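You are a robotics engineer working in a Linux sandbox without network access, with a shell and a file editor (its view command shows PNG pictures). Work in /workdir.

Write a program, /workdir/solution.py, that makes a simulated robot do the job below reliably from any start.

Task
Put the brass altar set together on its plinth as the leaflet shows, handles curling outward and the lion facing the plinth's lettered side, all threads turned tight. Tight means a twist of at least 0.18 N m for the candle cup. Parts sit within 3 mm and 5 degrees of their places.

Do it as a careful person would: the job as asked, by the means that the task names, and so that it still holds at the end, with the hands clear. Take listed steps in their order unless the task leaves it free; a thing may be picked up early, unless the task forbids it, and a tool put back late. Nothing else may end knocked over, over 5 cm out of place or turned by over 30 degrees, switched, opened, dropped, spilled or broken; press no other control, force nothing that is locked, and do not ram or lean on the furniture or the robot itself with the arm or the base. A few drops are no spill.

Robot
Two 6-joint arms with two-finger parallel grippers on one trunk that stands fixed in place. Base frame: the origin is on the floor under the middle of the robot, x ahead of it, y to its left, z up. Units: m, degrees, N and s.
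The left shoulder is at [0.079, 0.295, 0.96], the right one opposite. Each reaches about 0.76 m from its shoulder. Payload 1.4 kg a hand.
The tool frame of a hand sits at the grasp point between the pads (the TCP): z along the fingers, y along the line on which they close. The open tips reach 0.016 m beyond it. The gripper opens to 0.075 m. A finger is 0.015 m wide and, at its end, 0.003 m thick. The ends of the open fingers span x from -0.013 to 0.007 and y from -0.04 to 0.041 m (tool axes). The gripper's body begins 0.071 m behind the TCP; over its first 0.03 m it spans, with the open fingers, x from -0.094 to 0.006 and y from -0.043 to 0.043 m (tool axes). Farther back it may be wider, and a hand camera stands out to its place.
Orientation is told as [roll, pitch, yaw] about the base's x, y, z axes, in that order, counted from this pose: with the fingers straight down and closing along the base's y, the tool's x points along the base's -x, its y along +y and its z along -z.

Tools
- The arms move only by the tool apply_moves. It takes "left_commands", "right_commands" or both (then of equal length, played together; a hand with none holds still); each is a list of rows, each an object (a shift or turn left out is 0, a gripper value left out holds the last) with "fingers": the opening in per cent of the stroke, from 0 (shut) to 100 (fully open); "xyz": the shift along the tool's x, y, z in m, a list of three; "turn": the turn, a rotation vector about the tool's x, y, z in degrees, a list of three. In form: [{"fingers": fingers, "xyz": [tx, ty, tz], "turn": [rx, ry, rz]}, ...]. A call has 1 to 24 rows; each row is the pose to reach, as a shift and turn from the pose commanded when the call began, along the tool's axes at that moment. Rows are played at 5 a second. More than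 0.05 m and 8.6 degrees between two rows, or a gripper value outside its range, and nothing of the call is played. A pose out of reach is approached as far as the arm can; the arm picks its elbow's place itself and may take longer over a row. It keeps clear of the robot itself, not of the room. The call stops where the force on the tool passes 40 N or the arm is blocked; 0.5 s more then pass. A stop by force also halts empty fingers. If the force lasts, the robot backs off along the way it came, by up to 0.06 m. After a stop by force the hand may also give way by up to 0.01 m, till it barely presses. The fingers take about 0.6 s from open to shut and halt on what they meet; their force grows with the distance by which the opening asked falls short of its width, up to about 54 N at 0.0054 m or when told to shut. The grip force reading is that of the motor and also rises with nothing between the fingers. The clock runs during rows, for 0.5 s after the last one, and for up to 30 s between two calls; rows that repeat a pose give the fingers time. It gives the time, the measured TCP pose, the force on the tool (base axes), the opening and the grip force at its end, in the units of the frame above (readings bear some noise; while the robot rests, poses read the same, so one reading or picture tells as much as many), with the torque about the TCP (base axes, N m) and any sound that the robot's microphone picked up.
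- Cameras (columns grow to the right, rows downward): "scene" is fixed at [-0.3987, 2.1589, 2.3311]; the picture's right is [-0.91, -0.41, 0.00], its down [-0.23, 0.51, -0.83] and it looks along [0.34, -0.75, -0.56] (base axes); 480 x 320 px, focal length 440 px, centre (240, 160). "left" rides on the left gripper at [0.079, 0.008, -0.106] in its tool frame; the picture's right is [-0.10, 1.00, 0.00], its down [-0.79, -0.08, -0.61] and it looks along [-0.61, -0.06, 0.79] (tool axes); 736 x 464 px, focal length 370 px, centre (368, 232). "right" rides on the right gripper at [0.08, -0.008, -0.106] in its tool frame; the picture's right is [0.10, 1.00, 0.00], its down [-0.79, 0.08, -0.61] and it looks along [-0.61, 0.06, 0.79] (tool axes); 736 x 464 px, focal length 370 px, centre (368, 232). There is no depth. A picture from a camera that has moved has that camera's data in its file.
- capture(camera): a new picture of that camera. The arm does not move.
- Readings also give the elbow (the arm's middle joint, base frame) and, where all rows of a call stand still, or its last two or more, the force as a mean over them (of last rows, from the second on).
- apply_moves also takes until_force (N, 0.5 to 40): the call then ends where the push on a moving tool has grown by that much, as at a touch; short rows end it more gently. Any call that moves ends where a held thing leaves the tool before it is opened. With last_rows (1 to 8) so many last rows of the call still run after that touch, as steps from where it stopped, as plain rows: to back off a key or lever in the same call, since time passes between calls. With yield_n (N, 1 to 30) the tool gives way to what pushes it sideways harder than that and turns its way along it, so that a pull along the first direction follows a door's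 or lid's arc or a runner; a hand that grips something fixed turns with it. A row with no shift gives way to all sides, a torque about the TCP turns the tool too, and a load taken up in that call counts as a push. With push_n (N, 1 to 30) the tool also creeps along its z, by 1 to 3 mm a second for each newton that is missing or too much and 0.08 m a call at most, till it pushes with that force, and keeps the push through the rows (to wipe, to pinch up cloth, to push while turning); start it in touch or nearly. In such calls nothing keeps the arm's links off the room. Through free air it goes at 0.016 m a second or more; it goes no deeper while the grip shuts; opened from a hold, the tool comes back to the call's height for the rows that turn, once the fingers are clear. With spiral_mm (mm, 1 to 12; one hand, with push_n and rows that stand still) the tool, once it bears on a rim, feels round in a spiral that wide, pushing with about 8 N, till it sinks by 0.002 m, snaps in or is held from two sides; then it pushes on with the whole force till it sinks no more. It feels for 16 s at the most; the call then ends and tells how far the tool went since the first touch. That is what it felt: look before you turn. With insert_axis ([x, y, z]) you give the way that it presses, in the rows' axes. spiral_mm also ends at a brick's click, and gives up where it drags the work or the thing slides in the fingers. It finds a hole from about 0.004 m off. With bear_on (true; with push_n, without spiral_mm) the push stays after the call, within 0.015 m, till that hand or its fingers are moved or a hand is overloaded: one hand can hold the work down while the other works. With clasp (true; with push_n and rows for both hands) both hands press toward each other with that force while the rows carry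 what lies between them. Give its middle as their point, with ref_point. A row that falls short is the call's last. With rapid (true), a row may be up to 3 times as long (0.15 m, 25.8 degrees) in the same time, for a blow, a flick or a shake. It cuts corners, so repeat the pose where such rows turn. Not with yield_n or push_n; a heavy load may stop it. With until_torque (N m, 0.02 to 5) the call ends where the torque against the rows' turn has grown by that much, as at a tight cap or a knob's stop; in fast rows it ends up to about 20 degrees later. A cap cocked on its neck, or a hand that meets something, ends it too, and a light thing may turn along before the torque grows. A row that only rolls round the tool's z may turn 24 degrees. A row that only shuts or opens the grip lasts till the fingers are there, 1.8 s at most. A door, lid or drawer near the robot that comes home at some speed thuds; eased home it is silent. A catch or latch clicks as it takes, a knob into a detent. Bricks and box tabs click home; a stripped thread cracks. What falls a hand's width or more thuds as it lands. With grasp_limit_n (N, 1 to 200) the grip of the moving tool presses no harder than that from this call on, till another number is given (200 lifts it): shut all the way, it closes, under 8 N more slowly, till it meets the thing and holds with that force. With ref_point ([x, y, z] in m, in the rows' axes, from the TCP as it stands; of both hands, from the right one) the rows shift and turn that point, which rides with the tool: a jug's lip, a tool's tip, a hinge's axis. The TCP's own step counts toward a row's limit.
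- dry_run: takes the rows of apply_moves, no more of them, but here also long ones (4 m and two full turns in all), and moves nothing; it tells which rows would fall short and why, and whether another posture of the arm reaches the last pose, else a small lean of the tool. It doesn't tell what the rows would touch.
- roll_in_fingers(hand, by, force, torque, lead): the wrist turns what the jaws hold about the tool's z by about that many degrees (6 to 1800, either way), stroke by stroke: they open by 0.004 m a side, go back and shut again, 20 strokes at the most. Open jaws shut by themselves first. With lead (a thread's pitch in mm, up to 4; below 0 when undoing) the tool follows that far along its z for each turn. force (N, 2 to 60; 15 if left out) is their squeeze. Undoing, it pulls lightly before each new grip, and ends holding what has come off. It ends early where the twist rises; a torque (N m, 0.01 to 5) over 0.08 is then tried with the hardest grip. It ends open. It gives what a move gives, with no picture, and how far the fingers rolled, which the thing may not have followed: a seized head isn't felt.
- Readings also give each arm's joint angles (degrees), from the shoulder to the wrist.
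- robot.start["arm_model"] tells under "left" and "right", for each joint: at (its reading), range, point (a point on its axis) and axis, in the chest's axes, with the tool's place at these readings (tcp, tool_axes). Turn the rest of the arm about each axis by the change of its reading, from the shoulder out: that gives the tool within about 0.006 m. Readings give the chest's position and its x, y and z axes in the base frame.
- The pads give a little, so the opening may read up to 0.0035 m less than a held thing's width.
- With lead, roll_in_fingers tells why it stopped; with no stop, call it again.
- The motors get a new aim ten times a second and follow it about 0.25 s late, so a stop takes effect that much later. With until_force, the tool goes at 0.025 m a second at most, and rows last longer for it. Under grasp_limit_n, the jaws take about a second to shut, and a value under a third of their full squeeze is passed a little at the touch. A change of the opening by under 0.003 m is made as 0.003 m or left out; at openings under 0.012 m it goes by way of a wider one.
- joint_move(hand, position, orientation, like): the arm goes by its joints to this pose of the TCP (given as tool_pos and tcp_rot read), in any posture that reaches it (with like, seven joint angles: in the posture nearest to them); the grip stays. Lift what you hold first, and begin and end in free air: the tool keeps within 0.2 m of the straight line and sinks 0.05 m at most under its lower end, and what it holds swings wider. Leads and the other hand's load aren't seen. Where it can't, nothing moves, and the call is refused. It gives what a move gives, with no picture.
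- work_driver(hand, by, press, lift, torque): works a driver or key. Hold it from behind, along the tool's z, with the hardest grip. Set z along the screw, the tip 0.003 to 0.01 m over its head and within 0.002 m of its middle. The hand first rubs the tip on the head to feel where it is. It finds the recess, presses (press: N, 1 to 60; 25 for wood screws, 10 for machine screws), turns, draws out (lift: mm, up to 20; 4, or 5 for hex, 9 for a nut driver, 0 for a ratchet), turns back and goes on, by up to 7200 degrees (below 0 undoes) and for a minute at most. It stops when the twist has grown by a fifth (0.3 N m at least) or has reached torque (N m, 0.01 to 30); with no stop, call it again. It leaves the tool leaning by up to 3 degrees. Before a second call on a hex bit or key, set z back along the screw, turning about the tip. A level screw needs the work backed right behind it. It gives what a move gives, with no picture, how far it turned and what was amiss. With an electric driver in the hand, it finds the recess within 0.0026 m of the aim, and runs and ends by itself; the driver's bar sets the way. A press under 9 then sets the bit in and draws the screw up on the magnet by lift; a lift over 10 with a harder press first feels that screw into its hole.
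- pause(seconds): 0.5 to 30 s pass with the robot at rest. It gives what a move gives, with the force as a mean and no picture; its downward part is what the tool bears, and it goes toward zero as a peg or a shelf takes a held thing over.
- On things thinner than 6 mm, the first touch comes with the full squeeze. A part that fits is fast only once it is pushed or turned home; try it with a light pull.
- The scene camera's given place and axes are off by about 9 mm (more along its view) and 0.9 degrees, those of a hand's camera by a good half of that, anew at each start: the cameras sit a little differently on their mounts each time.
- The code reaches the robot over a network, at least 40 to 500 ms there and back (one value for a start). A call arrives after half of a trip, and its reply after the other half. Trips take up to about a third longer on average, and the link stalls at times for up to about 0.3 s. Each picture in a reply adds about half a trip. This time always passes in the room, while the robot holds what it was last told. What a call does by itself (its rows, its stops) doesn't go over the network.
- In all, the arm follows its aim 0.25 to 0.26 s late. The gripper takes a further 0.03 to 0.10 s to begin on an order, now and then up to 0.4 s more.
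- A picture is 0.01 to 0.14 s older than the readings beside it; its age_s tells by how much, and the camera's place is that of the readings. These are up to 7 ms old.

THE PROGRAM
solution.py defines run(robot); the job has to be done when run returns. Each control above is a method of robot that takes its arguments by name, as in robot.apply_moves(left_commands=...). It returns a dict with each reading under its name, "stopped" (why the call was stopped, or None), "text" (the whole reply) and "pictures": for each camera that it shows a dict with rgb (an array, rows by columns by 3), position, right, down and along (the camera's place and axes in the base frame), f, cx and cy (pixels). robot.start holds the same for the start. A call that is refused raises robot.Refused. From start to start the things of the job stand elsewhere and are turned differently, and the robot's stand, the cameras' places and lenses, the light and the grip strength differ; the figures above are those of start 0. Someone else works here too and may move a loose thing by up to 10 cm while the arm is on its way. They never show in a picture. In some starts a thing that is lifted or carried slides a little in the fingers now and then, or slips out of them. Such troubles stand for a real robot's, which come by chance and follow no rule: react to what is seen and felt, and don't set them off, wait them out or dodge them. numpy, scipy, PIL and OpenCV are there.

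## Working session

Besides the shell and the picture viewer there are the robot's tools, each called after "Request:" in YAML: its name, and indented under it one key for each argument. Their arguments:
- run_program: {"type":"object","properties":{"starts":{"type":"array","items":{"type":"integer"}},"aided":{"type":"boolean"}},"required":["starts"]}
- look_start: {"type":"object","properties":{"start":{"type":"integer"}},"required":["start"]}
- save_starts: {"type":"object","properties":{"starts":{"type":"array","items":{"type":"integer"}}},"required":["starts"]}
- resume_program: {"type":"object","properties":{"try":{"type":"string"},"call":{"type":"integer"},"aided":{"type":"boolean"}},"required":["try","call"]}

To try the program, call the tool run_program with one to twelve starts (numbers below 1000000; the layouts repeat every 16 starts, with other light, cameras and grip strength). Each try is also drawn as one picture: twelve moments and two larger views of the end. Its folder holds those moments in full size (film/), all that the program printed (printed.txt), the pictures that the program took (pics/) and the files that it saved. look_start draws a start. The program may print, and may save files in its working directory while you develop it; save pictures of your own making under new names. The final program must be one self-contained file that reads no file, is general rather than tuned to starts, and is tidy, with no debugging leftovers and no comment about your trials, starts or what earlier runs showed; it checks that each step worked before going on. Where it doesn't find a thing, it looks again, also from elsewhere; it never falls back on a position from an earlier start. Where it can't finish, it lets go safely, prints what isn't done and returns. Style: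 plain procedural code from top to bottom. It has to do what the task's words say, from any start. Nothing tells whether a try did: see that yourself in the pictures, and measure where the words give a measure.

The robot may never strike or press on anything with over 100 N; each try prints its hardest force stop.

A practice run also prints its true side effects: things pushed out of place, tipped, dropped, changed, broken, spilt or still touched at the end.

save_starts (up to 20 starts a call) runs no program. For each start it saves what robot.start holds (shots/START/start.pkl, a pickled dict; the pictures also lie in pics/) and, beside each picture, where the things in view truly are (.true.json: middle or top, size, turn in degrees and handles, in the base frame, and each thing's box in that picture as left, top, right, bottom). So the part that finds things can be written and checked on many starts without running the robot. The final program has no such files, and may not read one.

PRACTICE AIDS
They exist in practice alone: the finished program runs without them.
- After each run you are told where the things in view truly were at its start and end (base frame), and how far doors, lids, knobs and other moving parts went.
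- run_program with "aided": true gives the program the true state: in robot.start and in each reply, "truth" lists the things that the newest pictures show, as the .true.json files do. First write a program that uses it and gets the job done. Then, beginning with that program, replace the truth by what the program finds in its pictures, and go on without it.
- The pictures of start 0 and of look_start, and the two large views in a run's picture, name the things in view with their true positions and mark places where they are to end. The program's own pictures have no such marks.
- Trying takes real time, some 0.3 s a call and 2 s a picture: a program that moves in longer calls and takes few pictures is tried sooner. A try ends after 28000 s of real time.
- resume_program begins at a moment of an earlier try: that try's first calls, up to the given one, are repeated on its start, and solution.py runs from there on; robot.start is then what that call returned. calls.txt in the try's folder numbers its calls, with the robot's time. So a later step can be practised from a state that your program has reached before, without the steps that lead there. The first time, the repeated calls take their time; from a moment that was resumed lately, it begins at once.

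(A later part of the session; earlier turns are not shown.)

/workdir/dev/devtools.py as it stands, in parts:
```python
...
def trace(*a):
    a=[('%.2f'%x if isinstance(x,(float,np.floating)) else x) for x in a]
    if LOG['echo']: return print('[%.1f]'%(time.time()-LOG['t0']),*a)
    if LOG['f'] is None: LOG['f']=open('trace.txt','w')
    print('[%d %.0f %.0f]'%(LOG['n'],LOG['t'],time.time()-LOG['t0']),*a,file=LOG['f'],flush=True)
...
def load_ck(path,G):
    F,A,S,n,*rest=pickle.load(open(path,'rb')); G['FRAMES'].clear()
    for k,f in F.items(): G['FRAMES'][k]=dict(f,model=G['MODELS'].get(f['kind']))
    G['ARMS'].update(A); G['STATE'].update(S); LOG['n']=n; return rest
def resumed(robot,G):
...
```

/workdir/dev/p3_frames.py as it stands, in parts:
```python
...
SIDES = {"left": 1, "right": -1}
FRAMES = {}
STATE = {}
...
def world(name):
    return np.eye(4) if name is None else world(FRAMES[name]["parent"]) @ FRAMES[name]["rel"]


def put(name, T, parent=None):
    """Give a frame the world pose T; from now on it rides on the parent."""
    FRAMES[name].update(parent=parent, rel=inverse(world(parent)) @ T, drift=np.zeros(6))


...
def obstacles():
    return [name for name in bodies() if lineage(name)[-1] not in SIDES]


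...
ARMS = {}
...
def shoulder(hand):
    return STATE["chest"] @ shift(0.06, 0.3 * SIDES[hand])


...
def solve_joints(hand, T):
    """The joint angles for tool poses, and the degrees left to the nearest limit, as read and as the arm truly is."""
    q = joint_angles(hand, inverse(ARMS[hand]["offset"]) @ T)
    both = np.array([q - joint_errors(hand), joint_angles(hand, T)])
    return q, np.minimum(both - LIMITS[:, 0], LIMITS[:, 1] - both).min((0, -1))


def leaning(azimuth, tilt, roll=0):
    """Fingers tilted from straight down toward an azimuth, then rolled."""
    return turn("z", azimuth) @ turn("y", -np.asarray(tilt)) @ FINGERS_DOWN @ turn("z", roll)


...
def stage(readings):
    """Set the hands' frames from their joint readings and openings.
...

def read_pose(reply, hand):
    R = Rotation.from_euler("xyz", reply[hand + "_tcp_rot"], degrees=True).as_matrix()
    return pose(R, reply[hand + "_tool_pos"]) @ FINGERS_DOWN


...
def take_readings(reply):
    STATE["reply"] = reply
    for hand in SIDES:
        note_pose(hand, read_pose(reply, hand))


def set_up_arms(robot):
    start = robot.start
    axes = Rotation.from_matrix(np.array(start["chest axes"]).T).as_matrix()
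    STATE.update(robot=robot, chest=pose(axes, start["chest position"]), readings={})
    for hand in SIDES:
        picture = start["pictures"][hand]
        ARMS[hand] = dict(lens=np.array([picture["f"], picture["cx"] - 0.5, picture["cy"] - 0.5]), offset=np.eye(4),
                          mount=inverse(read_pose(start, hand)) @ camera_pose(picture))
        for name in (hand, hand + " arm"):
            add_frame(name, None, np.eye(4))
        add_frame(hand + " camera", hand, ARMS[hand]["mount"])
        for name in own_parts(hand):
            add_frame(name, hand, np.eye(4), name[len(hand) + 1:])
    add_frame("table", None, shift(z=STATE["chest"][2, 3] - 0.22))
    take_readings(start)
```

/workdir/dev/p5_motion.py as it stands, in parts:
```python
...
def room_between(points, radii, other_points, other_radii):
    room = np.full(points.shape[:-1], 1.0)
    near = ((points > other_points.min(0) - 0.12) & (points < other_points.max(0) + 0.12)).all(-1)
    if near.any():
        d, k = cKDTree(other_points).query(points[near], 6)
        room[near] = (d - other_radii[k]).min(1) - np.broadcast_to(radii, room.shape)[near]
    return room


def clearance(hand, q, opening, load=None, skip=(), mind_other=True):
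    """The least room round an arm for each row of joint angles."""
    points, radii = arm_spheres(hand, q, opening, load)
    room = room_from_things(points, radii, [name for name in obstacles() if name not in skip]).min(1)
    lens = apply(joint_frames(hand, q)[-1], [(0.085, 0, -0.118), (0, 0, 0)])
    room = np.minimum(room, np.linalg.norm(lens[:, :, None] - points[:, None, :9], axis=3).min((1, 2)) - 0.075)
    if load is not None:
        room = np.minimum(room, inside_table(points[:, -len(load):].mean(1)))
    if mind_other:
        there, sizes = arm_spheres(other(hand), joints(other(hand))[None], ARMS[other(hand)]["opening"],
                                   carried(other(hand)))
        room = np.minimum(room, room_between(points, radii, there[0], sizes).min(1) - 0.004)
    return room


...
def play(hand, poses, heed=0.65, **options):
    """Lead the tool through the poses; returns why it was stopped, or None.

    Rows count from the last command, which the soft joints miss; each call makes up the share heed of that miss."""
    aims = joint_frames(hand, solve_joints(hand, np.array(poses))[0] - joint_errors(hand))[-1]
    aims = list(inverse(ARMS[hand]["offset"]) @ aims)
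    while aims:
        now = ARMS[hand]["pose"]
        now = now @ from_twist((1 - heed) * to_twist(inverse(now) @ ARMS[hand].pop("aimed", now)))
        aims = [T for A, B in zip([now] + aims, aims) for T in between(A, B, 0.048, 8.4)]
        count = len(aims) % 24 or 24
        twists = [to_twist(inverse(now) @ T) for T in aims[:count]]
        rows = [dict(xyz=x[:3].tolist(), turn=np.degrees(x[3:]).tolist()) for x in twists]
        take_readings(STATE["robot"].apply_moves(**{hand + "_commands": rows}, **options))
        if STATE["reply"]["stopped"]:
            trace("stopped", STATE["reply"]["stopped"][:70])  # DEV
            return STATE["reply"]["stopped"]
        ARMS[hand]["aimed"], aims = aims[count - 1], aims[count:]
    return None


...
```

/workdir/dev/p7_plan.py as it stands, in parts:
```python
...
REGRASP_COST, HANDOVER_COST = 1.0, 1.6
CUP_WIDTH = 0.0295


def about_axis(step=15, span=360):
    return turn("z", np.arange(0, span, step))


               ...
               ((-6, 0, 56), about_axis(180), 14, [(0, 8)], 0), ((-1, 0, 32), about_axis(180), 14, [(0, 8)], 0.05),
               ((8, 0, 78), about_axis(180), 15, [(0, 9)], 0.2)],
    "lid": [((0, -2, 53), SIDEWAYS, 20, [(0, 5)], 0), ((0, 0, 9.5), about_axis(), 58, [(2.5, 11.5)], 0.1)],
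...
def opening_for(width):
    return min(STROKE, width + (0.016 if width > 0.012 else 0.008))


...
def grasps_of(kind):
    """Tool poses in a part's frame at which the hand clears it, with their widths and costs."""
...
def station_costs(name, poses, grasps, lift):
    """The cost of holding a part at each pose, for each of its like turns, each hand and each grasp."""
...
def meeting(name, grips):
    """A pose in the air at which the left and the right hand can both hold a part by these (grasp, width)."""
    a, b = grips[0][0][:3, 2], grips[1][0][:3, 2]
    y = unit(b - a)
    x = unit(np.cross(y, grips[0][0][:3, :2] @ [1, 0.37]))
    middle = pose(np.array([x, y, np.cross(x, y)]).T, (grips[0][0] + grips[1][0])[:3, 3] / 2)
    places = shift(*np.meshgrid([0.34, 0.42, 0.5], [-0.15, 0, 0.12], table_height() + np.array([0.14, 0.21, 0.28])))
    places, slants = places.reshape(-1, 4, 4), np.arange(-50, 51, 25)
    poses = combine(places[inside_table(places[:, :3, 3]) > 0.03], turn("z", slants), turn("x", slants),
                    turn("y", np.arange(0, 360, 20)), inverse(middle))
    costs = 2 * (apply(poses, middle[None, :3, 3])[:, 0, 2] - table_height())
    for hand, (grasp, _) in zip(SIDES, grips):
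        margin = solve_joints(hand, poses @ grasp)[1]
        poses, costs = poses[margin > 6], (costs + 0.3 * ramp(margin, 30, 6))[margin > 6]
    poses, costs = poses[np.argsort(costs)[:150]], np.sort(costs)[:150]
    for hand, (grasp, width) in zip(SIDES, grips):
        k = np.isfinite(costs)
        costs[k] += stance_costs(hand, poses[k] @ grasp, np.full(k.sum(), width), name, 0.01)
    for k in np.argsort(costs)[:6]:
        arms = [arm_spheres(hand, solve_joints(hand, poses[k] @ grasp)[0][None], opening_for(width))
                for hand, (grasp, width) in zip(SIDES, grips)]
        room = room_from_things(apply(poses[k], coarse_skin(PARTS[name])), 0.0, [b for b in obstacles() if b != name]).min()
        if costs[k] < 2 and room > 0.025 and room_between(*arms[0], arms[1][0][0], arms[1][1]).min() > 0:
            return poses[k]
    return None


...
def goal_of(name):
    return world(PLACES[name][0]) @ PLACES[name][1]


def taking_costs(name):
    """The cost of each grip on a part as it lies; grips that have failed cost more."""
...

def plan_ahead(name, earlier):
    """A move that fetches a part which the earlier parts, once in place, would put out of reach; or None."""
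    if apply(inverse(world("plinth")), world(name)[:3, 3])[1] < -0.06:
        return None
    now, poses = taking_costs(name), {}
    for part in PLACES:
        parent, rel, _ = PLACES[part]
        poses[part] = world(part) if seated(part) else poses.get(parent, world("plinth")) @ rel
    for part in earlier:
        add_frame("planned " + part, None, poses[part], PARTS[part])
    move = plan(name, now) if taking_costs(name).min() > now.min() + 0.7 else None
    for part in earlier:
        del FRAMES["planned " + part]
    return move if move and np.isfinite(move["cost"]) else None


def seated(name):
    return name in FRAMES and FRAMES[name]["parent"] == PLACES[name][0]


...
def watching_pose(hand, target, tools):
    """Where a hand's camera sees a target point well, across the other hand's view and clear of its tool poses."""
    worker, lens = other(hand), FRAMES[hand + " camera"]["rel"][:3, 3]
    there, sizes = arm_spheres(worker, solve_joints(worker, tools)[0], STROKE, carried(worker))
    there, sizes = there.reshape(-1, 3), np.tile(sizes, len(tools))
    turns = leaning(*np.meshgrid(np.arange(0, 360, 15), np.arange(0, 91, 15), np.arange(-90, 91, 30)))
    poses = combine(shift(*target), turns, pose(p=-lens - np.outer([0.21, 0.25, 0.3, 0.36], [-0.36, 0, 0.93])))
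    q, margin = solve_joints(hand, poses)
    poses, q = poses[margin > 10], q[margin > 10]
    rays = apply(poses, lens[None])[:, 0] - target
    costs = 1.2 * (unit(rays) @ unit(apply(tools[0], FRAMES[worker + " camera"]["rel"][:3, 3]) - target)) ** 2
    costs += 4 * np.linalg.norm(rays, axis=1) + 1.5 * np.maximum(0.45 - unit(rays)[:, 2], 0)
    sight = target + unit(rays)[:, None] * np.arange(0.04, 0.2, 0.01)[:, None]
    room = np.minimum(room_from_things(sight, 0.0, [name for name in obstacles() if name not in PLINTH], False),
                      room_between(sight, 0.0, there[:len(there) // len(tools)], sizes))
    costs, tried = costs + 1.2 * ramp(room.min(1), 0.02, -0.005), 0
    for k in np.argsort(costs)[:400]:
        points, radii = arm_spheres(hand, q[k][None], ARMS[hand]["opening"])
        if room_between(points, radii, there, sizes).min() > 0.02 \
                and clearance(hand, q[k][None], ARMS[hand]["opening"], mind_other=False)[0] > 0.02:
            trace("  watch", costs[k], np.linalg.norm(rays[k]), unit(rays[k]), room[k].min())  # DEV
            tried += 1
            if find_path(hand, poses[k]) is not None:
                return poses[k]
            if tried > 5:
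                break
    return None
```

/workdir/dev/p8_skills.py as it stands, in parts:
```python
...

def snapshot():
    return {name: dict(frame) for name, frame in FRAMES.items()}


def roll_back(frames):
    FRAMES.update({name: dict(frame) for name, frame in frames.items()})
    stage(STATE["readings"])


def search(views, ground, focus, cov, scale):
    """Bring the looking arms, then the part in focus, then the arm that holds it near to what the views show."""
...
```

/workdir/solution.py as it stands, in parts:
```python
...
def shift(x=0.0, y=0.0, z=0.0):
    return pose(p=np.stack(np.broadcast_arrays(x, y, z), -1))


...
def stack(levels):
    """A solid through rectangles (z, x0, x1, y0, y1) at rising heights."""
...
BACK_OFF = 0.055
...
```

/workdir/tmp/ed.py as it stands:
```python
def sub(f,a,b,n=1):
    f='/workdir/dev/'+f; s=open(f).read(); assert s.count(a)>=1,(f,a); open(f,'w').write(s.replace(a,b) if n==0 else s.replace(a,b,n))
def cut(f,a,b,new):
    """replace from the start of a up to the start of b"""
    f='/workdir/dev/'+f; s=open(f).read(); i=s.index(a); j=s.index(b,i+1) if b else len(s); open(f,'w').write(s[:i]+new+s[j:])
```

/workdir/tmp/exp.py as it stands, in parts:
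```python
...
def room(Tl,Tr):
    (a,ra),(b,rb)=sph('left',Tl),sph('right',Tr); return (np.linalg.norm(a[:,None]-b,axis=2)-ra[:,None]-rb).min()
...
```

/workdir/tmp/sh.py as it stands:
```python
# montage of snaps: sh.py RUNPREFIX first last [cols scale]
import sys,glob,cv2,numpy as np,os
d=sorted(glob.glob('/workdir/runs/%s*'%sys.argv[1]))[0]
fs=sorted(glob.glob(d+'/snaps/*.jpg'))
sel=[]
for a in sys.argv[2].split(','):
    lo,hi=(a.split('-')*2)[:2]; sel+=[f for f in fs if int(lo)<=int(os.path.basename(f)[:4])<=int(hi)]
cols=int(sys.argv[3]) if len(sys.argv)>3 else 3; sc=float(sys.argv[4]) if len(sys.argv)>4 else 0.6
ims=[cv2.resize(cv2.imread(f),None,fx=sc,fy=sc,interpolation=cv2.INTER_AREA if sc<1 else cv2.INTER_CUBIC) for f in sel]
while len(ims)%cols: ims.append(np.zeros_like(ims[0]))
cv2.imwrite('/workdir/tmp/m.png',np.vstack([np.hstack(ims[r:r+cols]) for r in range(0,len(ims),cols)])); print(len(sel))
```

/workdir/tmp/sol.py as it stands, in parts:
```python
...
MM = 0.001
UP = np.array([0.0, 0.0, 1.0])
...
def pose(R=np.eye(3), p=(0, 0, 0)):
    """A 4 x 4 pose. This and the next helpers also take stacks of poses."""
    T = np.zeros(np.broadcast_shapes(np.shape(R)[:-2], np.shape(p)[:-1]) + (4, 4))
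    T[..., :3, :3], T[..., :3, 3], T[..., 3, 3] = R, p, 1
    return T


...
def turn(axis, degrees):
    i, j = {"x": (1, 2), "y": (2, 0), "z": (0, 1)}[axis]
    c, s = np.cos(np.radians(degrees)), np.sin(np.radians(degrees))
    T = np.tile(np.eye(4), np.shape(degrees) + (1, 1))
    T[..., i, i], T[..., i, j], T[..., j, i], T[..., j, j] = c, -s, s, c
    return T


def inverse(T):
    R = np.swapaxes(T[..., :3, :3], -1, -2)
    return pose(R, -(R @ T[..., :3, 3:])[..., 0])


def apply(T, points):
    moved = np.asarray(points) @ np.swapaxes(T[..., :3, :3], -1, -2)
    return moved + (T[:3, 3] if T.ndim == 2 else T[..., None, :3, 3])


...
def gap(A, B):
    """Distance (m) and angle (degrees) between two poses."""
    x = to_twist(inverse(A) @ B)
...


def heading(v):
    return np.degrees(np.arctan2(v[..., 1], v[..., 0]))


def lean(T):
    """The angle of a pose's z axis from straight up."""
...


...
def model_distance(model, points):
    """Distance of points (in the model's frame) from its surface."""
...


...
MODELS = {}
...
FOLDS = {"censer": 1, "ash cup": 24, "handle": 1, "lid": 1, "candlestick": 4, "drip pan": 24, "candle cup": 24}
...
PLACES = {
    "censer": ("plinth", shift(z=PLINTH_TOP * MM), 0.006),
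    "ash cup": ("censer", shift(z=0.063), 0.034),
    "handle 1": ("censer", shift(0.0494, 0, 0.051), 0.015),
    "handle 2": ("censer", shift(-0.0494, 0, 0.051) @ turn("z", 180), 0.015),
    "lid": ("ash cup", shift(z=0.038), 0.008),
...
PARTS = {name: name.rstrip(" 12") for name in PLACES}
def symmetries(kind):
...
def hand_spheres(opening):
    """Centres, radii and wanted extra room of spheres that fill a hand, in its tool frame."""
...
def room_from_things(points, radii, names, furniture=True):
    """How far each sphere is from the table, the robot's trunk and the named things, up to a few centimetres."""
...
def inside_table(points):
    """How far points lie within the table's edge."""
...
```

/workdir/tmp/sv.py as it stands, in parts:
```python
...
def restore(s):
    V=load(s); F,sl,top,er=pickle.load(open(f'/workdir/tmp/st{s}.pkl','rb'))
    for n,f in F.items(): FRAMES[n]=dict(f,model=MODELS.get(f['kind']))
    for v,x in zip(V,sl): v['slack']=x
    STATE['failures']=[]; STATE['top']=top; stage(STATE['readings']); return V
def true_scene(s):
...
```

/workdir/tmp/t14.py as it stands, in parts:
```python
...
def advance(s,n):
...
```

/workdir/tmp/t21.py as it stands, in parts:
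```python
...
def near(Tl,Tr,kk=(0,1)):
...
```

```bash
cd /workdir; cat >> tmp/t21.py <<'E'
print('hand-hand edges')
for M,Tl,Tr in edge:
    if M[:3].min()>12 and M[3:,3:].min()<10: print(M[:3].min().round(),M[3:,3:].round().ravel())
print('free hand-hand',sorted(round(M[3:,3:].min()) for M in free)[:30])
E
python3 tmp/t21.py | sed -n '/hand-hand edges/,$p'; grep -n "SETBACK" runs/026_start18/trace.txt | head -5; ls runs/026_start18/ck runs/026_start18/obs | tail -22 | tr '\n' ' '; tail -12 runs/026_start18/calls.log | cut -c1-140
```

```text
hand-hand edges
15.0 [105.  44.  -6.  44.  31.  21.  -6.  21.  86.]
13.0 [ 29.  18. 118.  18.  -5.  82. 118.  82. 161.]
free hand-hand [-30, -30, -29, -29, -29, -29, -29, -29, -29, -28, -28, -28, -28, -28, -27, -27, -26, -26, -26, -26, -26, -25, -25, -25, -25, -25, -25, -24, -24, -24]
542:[553 552 818] SETBACK the handle 1 does not go into its place
917:[959 896 1314] SETBACK the handle 1 does not go into its place
944:[995 939 1402] SETBACK the censer is not where it should be
945:[996 944 1410] SETBACK no free way for the left arm
946:[997 948 1419] SETBACK no free way for the left arm
0559.pkl 0563.pkl 0636.pkl 0639.pkl 0643.pkl 0716.pkl 0719.pkl 0723.pkl 0796.pkl 0799.pkl 0803.pkl 0876.pkl 0879.pkl 0883.pkl 0956.pkl 0959.pkl 0964.pkl 0968.pkl 0986.pkl 0989.pkl 0993.pkl 0995.pkl 987 right 4 [-1.0, -1.0, -1.6] [0.06, 0.01, 0.0] [20.7, 50.3, 0.0, 55.7, 52.5, 47.3, -62.8] 0.0135 
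990 right 1 [-4.5, -1.8, -1.5] [0.0, -0.01, -0.01] [21.7, 50.2, 0.0, 54.6, 53.2, 48.7, -62.9] 0.0135 
991 right 1 [-1.8, 0.0, -0.5] [-0.01, -0.04, 0.0] [21.8, 50.2, 0.0, 55.2, 52.9, 48.5, -62.9] 0.0135 
996 left 1 [-3.5, 8.1, 15.9] [-0.51, 1.58, -0.83] [73.5, 83.7, 0.0, 39.6, -1.8, 149.5, -68.5] 0.0741 
997 left 1 [-2.7, 6.9, 15.8] [-0.48, 1.58, -0.88] [73.5, 83.8, 0.0, 39.6, -1.8, 149.6, -68.5] 0.0741 
998 left 1 [-4.8, 7.0, 15.6] [-0.5, 1.56, -0.87] [73.5, 83.8, 0.0, 39.6, -1.8, 149.6, -68.5] 0.0741 
999 left 1 [-3.6, 6.2, 15.4] [-0.51, 1.56, -0.87] [73.5, 83.8, 0.0, 39.6, -1.8, 149.6, -68.5] 0.0741 
1000 left 1 [-3.6, 6.2, 15.0] [-0.48, 1.61, -0.82] [73.5, 83.8, 0.0, 39.6, -1.8, 149.6, -68.6] 0.0741 
1001 left 1 [-3.3, 5.4, 15.2] [-0.49, 1.57, -0.88] [73.5, 83.8, 0.0, 39.6, -1.8, 149.7, -68.6] 0.0741 
1002 left 1 [-2.8, 6.7, 15.0] [-0.48, 1.6, -0.86] [73.5, 83.8, 0.0, 39.6, -1.8, 149.7, -68.6] 0.0741 
1003 left 1 [-3.1, 5.1, 15.0] [-0.47, 1.61, -0.81] [73.5, 83.8, 0.0, 39.6, -1.8, 149.7, -68.6] 0.0741 
1004 left 1 [-3.0, 5.2, 16.1] [-0.53, 1.58, -0.81] [73.5, 83.8, 0.0, 39.5, -1.8, 149.7, -68.6] 0.0741 
```

```bash
cd /workdir; grep left runs/026_start18/calls.log | tail -18 | head -10 | cut -c1-150; sed -n '/^\[959 /,$p' runs/026_start18/trace.txt | grep -v lower | cut -c1-200 | head -20; python3 tmp/sh.py 026_start18 959-996 4 0.6
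```

```text
146 left 3 [-0.9, -0.2, -0.7] [-0.01, 0.01, -0.01] [19.7, 37.8, 0.0, 79.3, 42.3, 37.3, -3.1] 0.0159 
148 left 16 [0.6, 1.2, 0.7] [-0.02, -0.06, 0.01] [-57.4, -1.1, 0.0, 94.3, 77.9, 90.1, -29.2] 0.0159 
150 left 2 [0.3, 0.6, 0.3] [-0.02, 0.04, 0.01] [-58.0, -6.7, 0.0, 90.9, 76.6, 89.8, -29.6] 0.0159 
151 left 24 [-0.7, -0.8, 1.2] [0.01, 0.05, 0.01] [57.8, 27.6, 0.0, 85.2, 42.7, 145.0, -18.6] 0.0159 
554 left 19 [1.3, 3.2, 0.4] [0.27, -0.1, -0.01] [-64.0, 3.7, 0.0, 80.9, 83.6, 91.2, -33.2] 0.0159 
556 left 1 [-0.5, -2.4, -2.9] [0.17, -0.1, 0.04] [-66.1, 4.6, 0.0, 74.4, 83.5, 90.7, -34.2] 0.0159 
557 left 24 [-0.8, 1.0, 0.6] [0.02, 0.05, -0.01] [59.8, 36.8, 0.0, 78.0, 42.5, 143.9, -16.3] 0.0159 
960 left 21 [0.1, 0.1, -0.2] [-0.01, -0.01, 0.0] [59.9, 36.8, 0.0, 78.4, 41.6, 144.3, -16.4] 0.0159 
962 left 7 [-2.2, 5.3, 3.5] [-0.06, 0.15, -0.08] [73.4, 84.2, 0.0, 40.9, 1.5, 146.7, -68.3] 0.0159 
996 left 1 [-3.5, 8.1, 15.9] [-0.51, 1.58, -0.83] [73.5, 83.7, 0.0, 39.6, -1.8, 149.5, -68.5] 0.0741 
[959 896 1314]   see [1.4  1.41 1.41 1.41] ash cup 0.93/51 handle 1 0.86/189 plinth 0.95/78 rings 0.51/60 [ 0.09  0.14  0.08  0.03 -0.01  0.  ] [-0.06  0.46  0.11  0.03  0.   -0.38] [ 0.06  0.07 -0.33
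[959 896 1314] SETBACK the handle 1 does not go into its place
[959 896 1314] CK handle 1
[959 896 1314] MOVE handle 1 right place 0.15 14.00 95.79 48.17
[961 903 1325]   watch 0.84 0.21 [-0.87  0.14  0.47] 0.02
[964 906 1329]   see [1.4  1.41] handle 1 0.87/177 [0. 0. 0. 0. 0. 0.] [0. 0. 0. 0. 0. 0.] [ 0.02 -0.   -0.05  0.02 -0.06  0.04]
[968 913 1341]   see [1.42] censer 0.31/77 ash cup 0.93/72 handle 1 0.95/117 plinth 0.61/15 [0.22 0.17 0.06 0.06 0.32 0.07] [0. 0. 0. 0. 0. 0.] [ 0.07 -0.09  0.03  0.18  0.07  0.05]
[986 932 1380]   see [0.97] censer 0.05/218 ash cup 0.04/48 handle 2 0.96/86 candlestick 2 0.77/10 candle cup 1 0.46/139 handle 1 0.89/72 plinth 0.49/44 rings 0.00/13 [-0.09  0.17 -0.02  0.07  0.14  0
[986 932 1380] seated? [ 1.61 -0.39 15.99] 1.16
[989 934 1388]   see [0.99 1.09 1.08 1.07] censer 0.05/217 ash cup 0.26/47 handle 2 0.95/78 candlestick 2 0.88/21 candle cup 1 0.98/139 handle 1 0.85/78 plinth 0.46/47 rings 0.00/27 [-0.21  0.49  0.11
[993 939 1397]   see [1.03] censer 0.05/187 ash cup 0.02/50 handle 2 0.95/82 candlestick 2 0.00/14 candle cup 1 0.98/138 handle 1 0.80/81 plinth 0.44/42 rings 0.00/12 [-0.48  0.48  0.14 -0.08  0.09  0
[995 939 1402]   see [1.08 1.08 1.08 1.08] censer 0.06/186 ash cup 0.04/52 handle 2 0.95/84 candlestick 2 0.00/16 candle cup 1 0.98/138 handle 1 0.85/79 plinth 0.44/42 rings 0.00/11 [-0.51  0.43  0.17
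[995 939 1402] SETBACK the censer is not where it should be
[996 944 1410] SETBACK no free way for the left arm
[997 948 1419] SETBACK no free way for the left arm
[998 952 1429] SETBACK no free way for the left arm
[999 955 1438] SETBACK no free way for the left arm
[1000 959 1447] SETBACK no free way for the left arm
[1001 963 1458] SETBACK no free way for the left arm
[1002 966 1470] SETBACK no free way for the left arm
14
```

View /workdir/tmp/m.png

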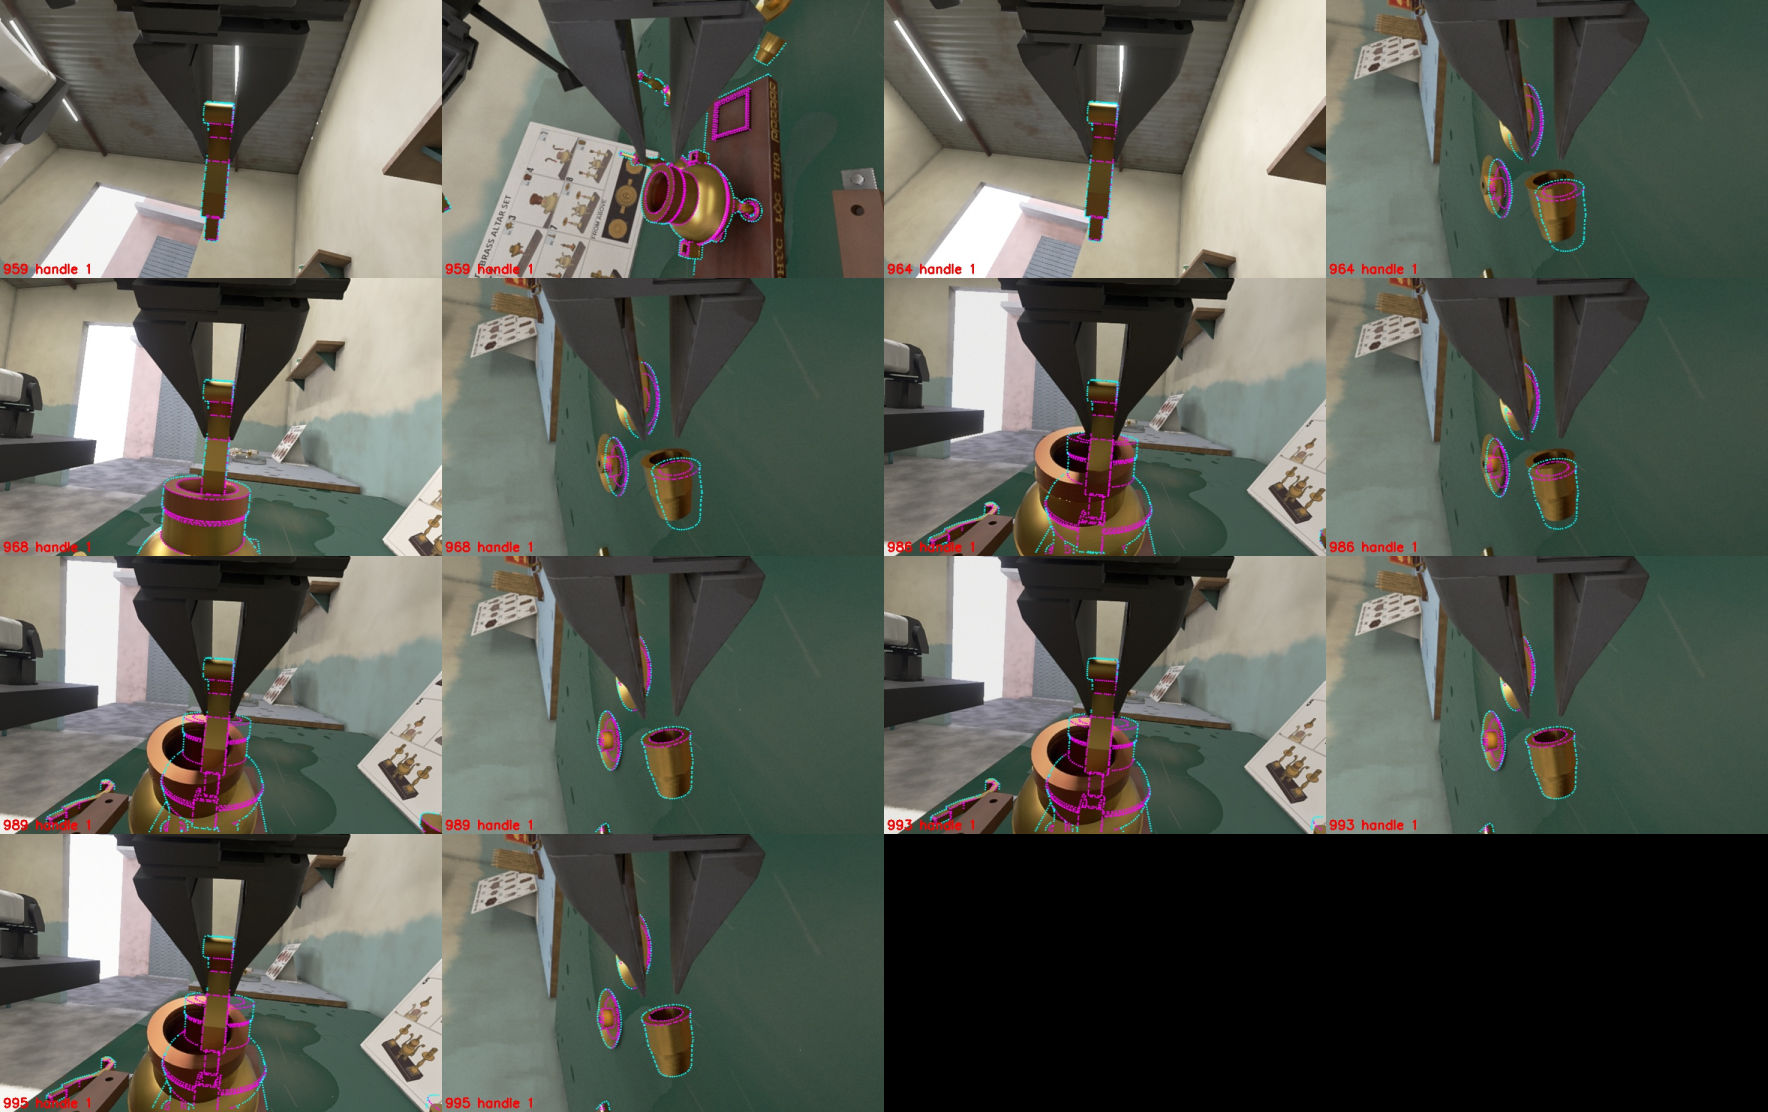

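```bash
cd /workdir; python3 - <<'E'
import sys; sys.path.insert(0,'tmp')
from ed import *
sub('p5_motion.py','''        take_readings(STATE["robot"].apply_moves(**{hand + "_commands": rows}, **options))
        if STATE["reply"]["stopped"]:
            trace("stopped", STATE["reply"]["stopped"][:70])  # DEV
            return STATE["reply"]["stopped"]
        ARMS[hand]["aimed"], aims = aims[count - 1], aims[count:]
    return None
''','''        reply = STATE["robot"].apply_moves(**{hand + "_commands": rows}, **options)
        take_readings(reply)
        if "out of reach" in reply["text"]: trace("SHORT", reply["text"].split("out of reach")[1][:170].split("\\n")[0])  # DEV
        if reply["stopped"]:
            trace("stopped", reply["stopped"][:70])  # DEV
            return reply["stopped"]
        if "would meet" in reply["text"] or gap(ARMS[hand]["pose"], aims[count - 1])[0] > 0.025:
            STATE["balks"] += 1
            return "it fell short of its aim"
        if "out of reach" not in reply["text"]:
            ARMS[hand]["aimed"] = aims[count - 1]
        aims = aims[count:]
    return None
''')
sub('p5_motion.py','''def clearance(hand''','''def room_between_arms(points, radii, other_points, other_radii):
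    """The robot keeps more room round its links than their size, most of all at the elbows."""
    berth = np.array([20, 35, 50, 55, 50, 35, 25, 20, 20, 20, 20, 20]) * MM + 0.006 * min(STATE["balks"], 4)
    return room_between(points, np.r_[radii[:12] + berth, radii[12:]], other_points.reshape(-1, 3),
                        np.tile(np.r_[other_radii[:12] + berth, other_radii[12:]], len(other_points)))


def clearance(hand''')
sub('p5_motion.py',"room = np.minimum(room, room_between(points, radii, there[0], sizes).min(1) - 0.004)","room = np.minimum(room, room_between_arms(points, radii, there, sizes).min(1) - 0.004)")
sub('p5_motion.py','''    near = ((points > other_points.min(0) - 0.12) & (points < other_points.max(0) + 0.12)).all(-1)
    if near.any():
        d, k = cKDTree(other_points).query(points[near], 6)
        room[near] = (d - other_radii[k]).min(1) - np.broadcast_to(radii, room.shape)[near]
    return room
''','''    near = ((points > other_points.min(0) - 0.22) & (points < other_points.max(0) + 0.22)).all(-1)
    for group in (other_radii > 0.03, other_radii <= 0.03) if near.any() else ():
        d, k = cKDTree(other_points[group]).query(points[near], 6)
        room[near] = np.minimum(room[near], (d - other_radii[group][k]).min(1))
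    return room - radii
''')
sub('p7_plan.py',"room_between(*arms[0], arms[1][0][0], arms[1][1]).min() > 0:","room_between_arms(*arms[0], *arms[1]).min() > 0:")
sub('p7_plan.py','''    there, sizes = there.reshape(-1, 3), np.tile(sizes, len(tools))
''','')
sub('p7_plan.py',"room_between(sight, 0.0, there[:len(there) // len(tools)], sizes))","room_between(sight, 0.0, there[0], sizes))")
sub('p7_plan.py',"if room_between(points, radii, there, sizes).min() > 0.02","if room_between_arms(points, radii, there, sizes).min() > 0.02")
sub('p3_frames.py','chest=pose(axes, start["chest position"]), readings={})','chest=pose(axes, start["chest position"]), readings={}, balks=0)')
E
sed -i "s/G\['STATE'\].update(S); LOG/G['STATE'].update(dict(balks=0),**S); LOG/" dev/devtools.py
cat > tmp/t22.py <<'E'
from t14 import *
def front(n):
    tools,widths,costs=grasps_of(PARTS[n]); T=(world(n)@symmetries(PARTS[n])[:,None]@tools).reshape(-1,4,4); W=np.tile(widths,FOLDS[PARTS[n]])
    for h in SIDES:
        q,m=solve_joints(h,T); k=np.nonzero(m>-15)[0]; res=[]
        for w in np.unique(W[k]):
            kk=k[W[k]==w]; room=clearance(h,q[kk],opening_for(w),None,[n],False)
            res+=[(round(r*1e3,1),round(m[i],1),round(w*1e3),round(180-lean(T[i])),q[i].round().tolist()) for r,i in zip(room,kk)]
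        best=-99
        for r in sorted(res,reverse=True):
            if r[1]>best and r[0]>-12: best=r[1]; print('  ',h,*r)
if __name__=='__main__':
  for a in sys.argv[1:]:
    s,n=a.split(':'); advance(int(s),'censer'); print(a,apply(world(n),MODELS[PARTS[n]]['centre']).round(3).tolist(),[(ARMS[h]['offset'][:3,3]*1e3).round().tolist() for h in SIDES],taking_costs(n).min()); front(n)
E
python3 tmp/t22.py "15:handle 2" "4:drip pan 2" "0:candle cup 1"
```

```text
15:handle 2 [0.606, 0.157, 0.747] [[8.0, -1.0, -1.0], [3.0, 1.0, -0.0]] inf
   left 3.8 -10.8 8 30 [7.0, 75.0, 34.0, 64.0, 61.0, -80.0]
   left 3.6 -1.0 8 40 [4.0, 74.0, 39.0, 60.0, 50.0, -82.0]
   left 3.5 8.0 8 50 [1.0, 73.0, 45.0, 54.0, 40.0, -83.0]
4:drip pan 2 [0.683, -0.011, 0.744] [[-3.0, -1.0, 2.0], [7.0, 0.0, -1.0]] inf
   right -1.2 2.6 24 50 [22.0, 78.0, 40.0, 13.0, 75.0, -13.0]
   right -11.8 17.7 24 55 [22.0, 74.0, 53.0, -0.0, 73.0, -12.0]
0:candle cup 1 [0.745, 0.094, 0.754] [[11.0, -3.0, -2.0], [-7.0, -0.0, 1.0]] inf
   left -5.1 -5.5 30 57 [13.0, 81.0, 41.0, 9.0, 58.0, -75.0]
   left -7.8 -4.3 30 56 [25.0, 83.0, 41.0, 2.0, 105.0, -70.0]
   left -7.9 9.1 30 57 [23.0, 79.0, 49.0, -5.0, 99.0, -71.0]
   left -8.0 16.3 30 58 [22.0, 77.0, 55.0, -10.0, 93.0, -72.0]
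   left -8.1 21.1 30 60 [20.0, 76.0, 59.0, -14.0, 87.0, -73.0]
   left -8.2 24.2 30 61 [19.0, 75.0, 61.0, -17.0, 81.0, -73.0]
   left -8.4 26.1 30 63 [17.0, 75.0, 63.0, -20.0, 75.0, -74.0]
   left -9.1 26.7 30 65 [15.0, 75.0, 63.0, -22.0, 69.0, -74.0]
```

```bash
cd /workdir; cat > tmp/t23.py <<'E'
from t14 import *
advance(15,'censer'); n='handle 2'; h='left'
tools,widths,costs=grasps_of('handle'); T=world(n)@tools
q,m=solve_joints(h,T)
for k in np.nonzero(m>3)[0]:
    S=np.stack([T[k],T[k]@shift(z=-0.02),T[k]@shift(z=-BACK_OFF),shift(z=0.025)@T[k]]); qq,mm=solve_joints(h,S)
    r=clearance(h,qq,opening_for(widths[k]),None,[n],False)*1e3
    if r[0]>-2: print(round(widths[k]*1e3),round(180-lean(T[k])),mm,r,tools[k][:3,3]*1e3)
E
python3 tmp/t23.py; grep -n "11" old/*.py 2>/dev/null | head -3; grep -n '"handle": \[' -A4 runs/024_start23/solution.py
```

```text
8 50 [8.03 6.36 0.35 6.68] [ 3.55 16.37 30.2  24.39] [-0.03 12.06 14.84]
60:        brass=np.maximum(ramp(hue, 36, 50) * ramp(hue, 135, 115) * ramp(yellow, 0.2, 0.32), gleam),
1351:    "handle": [((-6.3, 0, 52), SIDEWAYS, 6.3, [(0, 7), (0, 12), (4, 14)], 0.05),
1352-               ((-3.2, 0, 39), turn("y", -20.5) @ SIDEWAYS, 6.1, [(0, 7), (0, 12), (4, 14)], 0.1),
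1353-               ((0.1, 0, 23), SIDEWAYS, 7.2, [(0, 7), (0, 12), (4, 14)], 0.1),
1354-               ((-6, 0, 56), about_axis(180), 14, [(0, 8)], 0), ((-1, 0, 32), about_axis(180), 14, [(0, 8)], 0.05),
1355-               ((8, 0, 78), about_axis(180), 15, [(0, 9)], 0.2),
```

```bash
cd /workdir; python3 - <<'E'
import sys; sys.path.insert(0,'tmp')
from ed import *
sub('p7_plan.py',"((8, 0, 78), about_axis(180), 15, [(0, 9)], 0.2)],","""((8, 0, 78), about_axis(180), 15, [(0, 9)], 0.2),
               ((14, 0, 77.4), about_axis(180) @ turn("x", 90), 11.2, [(0, 11)], 1.3)],""")
cut('p7_plan.py','def plan_ahead(','def seated(','''def taking_cost_later(name, earlier):
    """The least cost of taking a part once the earlier parts are in their places."""
    frames = snapshot()
    for part in earlier:
        put(part, goal_of(part), PLACES[part][0])
    cost = taking_costs(name).min()
    roll_back(frames)
    return cost


def drawing_stroke(name):
    """A hand, its pose with shut fingers on top of a low part, and the shift that draws it to a handier place."""
    model, W, best = MODELS[PARTS[name]], world(name), (np.inf, None, None, None)
    centre, (points, radii, _) = apply(W, model["centre"]), hand_spheres(0)
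    others = [body for body in obstacles() if body != name]
    for hand in SIDES:
        for azimuth in heading(centre - shoulder(hand)[:3, 3]) + np.arange(-90, 91, 15):
            tilt, roll, past = (x.ravel() for x in np.meshgrid(np.arange(25, 76, 5), np.arange(-105, 106, 15), [12, 18, 24]))
            tools = shift(*centre) @ turn("z", azimuth) @ shift(x=past * MM) @ leaning(0, tilt, roll) @ shift(z=-0.016)
            near = np.nonzero(solve_joints(hand, shift(z=0.02) @ tools)[1] > 3)[0]
            tools, costs = tools[near], (0.02 * tilt - 0.04 * past)[near]
            for _ in range(45):
                gaps = model_distance(model, apply(inverse(W) @ tools, points).reshape(-1, 3)).reshape(-1, len(radii)) - radii
                tools[gaps.min(1) < 0, 2, 3] += MM
            pull = apply(turn("z", azimuth), [-DRAW, 0, 0])
            there = shift(*pull) @ W
            q, margin = solve_joints(hand, np.array([shift(z=0.02), shift(z=-0.005), shift(*pull - 0.005 * UP)]) @ tools[:, None])
            good = (margin.min(1) > 2) & (gaps.min(1) < 1.5 * MM) & (points[gaps.argmin(1), 2] > -0.02)
            good[good] = clearance(hand, q[good].reshape(-1, 6), 0, None, [name], False).reshape(-1, 3).min(1) > 0
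            skin = apply(there, model["skin"])
            if good.any() and room_from_things(skin, 0.0, others, False).min() > 0.003 and inside_table(skin).min() > 0.02:
                k = np.nonzero(good)[0][costs[good].argmin()]
                cost = costs[k] + min(station_costs(name, there[None], grasps_of(PARTS[name]), 0.025).min(), 2) \\
                    + 30 * min(np.linalg.norm((there - shoulder(side))[:2, 3]) for side in SIDES)
                best = min(best, (cost, hand, tools[k], pull), key=lambda stroke: stroke[0])
    return best[1:]


''')
sub('p7_plan.py','CUP_WIDTH = 0.0295\n','CUP_WIDTH = 0.0295\nDRAW = 0.036\n')
# move snapshot/roll_back to the frames part
sub('p8_skills.py','''def snapshot():
    return {name: dict(frame) for name, frame in FRAMES.items()}


def roll_back(frames):
    FRAMES.update({name: dict(frame) for name, frame in frames.items()})
    stage(STATE["readings"])


''','')
sub('p3_frames.py','''def read_pose(''','''def snapshot():
    return {name: dict(frame) for name, frame in FRAMES.items()}


def roll_back(frames):
    FRAMES.update({name: dict(frame) for name, frame in frames.items()})
    stage(STATE["readings"])


def read_pose(''')
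E
sed -i "s/STATE\['failures'\]=\[\]; STATE\['top'\]=top/STATE['failures']=[]; STATE['balks']=0; STATE['top']=top/" tmp/sv.py
cat > tmp/t24.py <<'E'
from t14 import *
for a in sys.argv[1:]:
    s,n=a.split(':'); advance(int(s),'censer')
    for it in range(4):
        t0=time.time(); c=taking_costs(n).min(); print(a,apply(world(n),MODELS[PARTS[n]]['centre']).round(3).tolist(),c)
        if np.isfinite(c): break
        h,T,pull=drawing_stroke(n)
        if h is None: print('none'); break
        cen=apply(world(n),MODELS[PARTS[n]]['centre'])
        print('  ',h,solve_joints(h,T),'tilt',180-lean(T),'tip',1e3*(apply(T,[0,0,0.016])-cen),pull*1e3,round(time.time()-t0))
        put(n,shift(*pull*(0.5 if 'cup' in n else 1))@world(n),'table')
E
python3 tmp/t24.py "15:handle 2" "4:drip pan 2" "0:candle cup 1"
```

```text
15:handle 2 [0.606, 0.157, 0.747] inf
   left (array([ 7.3 , 66.78, 55.37, 37.5 , 75.16, 70.37]), np.float64(20.29733093255531)) tilt 25.0 tip [ 17.08 -16.86   7.  ] [-25.62  25.29   0.  ] 4
15:handle 2 [0.581, 0.183, 0.747] 0.4934672723415173
4:drip pan 2 [0.683, -0.011, 0.744] inf
   right (array([ 26.15,  77.25,  45.21,   8.35,  79.55, -68.9 ]), np.float64(9.214317520037582)) tilt 50.0 tip [18.43 15.38 10.  ] [-27.64 -23.06   0.  ] 3
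4:drip pan 2 [0.656, -0.035, 0.744] 0.32823462152847677
0:candle cup 1 [0.745, 0.094, 0.754] inf
   left (array([ 13.06,  79.89,  45.81,  -6.43,  59.82, -60.73]), np.float64(4.140335662439732)) tilt 65.0 tip [ 16.44 -17.49  15.  ] [-24.66  26.23   0.  ] 1
0:candle cup 1 [0.733, 0.107, 0.754] inf
   left (array([ 17.29,  76.88,  45.12,   8.82,  79.53, -83.92]), np.float64(3.0891886893771243)) tilt 50.0 tip [ 20.56 -12.37  11.  ] [-30.85  18.56   0.  ] 1
0:candle cup 1 [0.718, 0.116, 0.754] inf
   left (array([11.14, 76.12, 46.22, 12.75, 86.83, 86.83]), np.float64(4.90656434207353)) tilt 45.0 tip [23.11 -6.47  6.  ] [-34.67   9.71   0.  ] 2
0:candle cup 1 [0.7, 0.121, 0.754] inf
   left (array([ 15.03,  72.32,  46.49,  25.34,  70.91, -99.36]), np.float64(5.42415895169286)) tilt 40.0 tip [ 16.78 -17.16  12.  ] [-25.17  25.74   0.  ] 3
```

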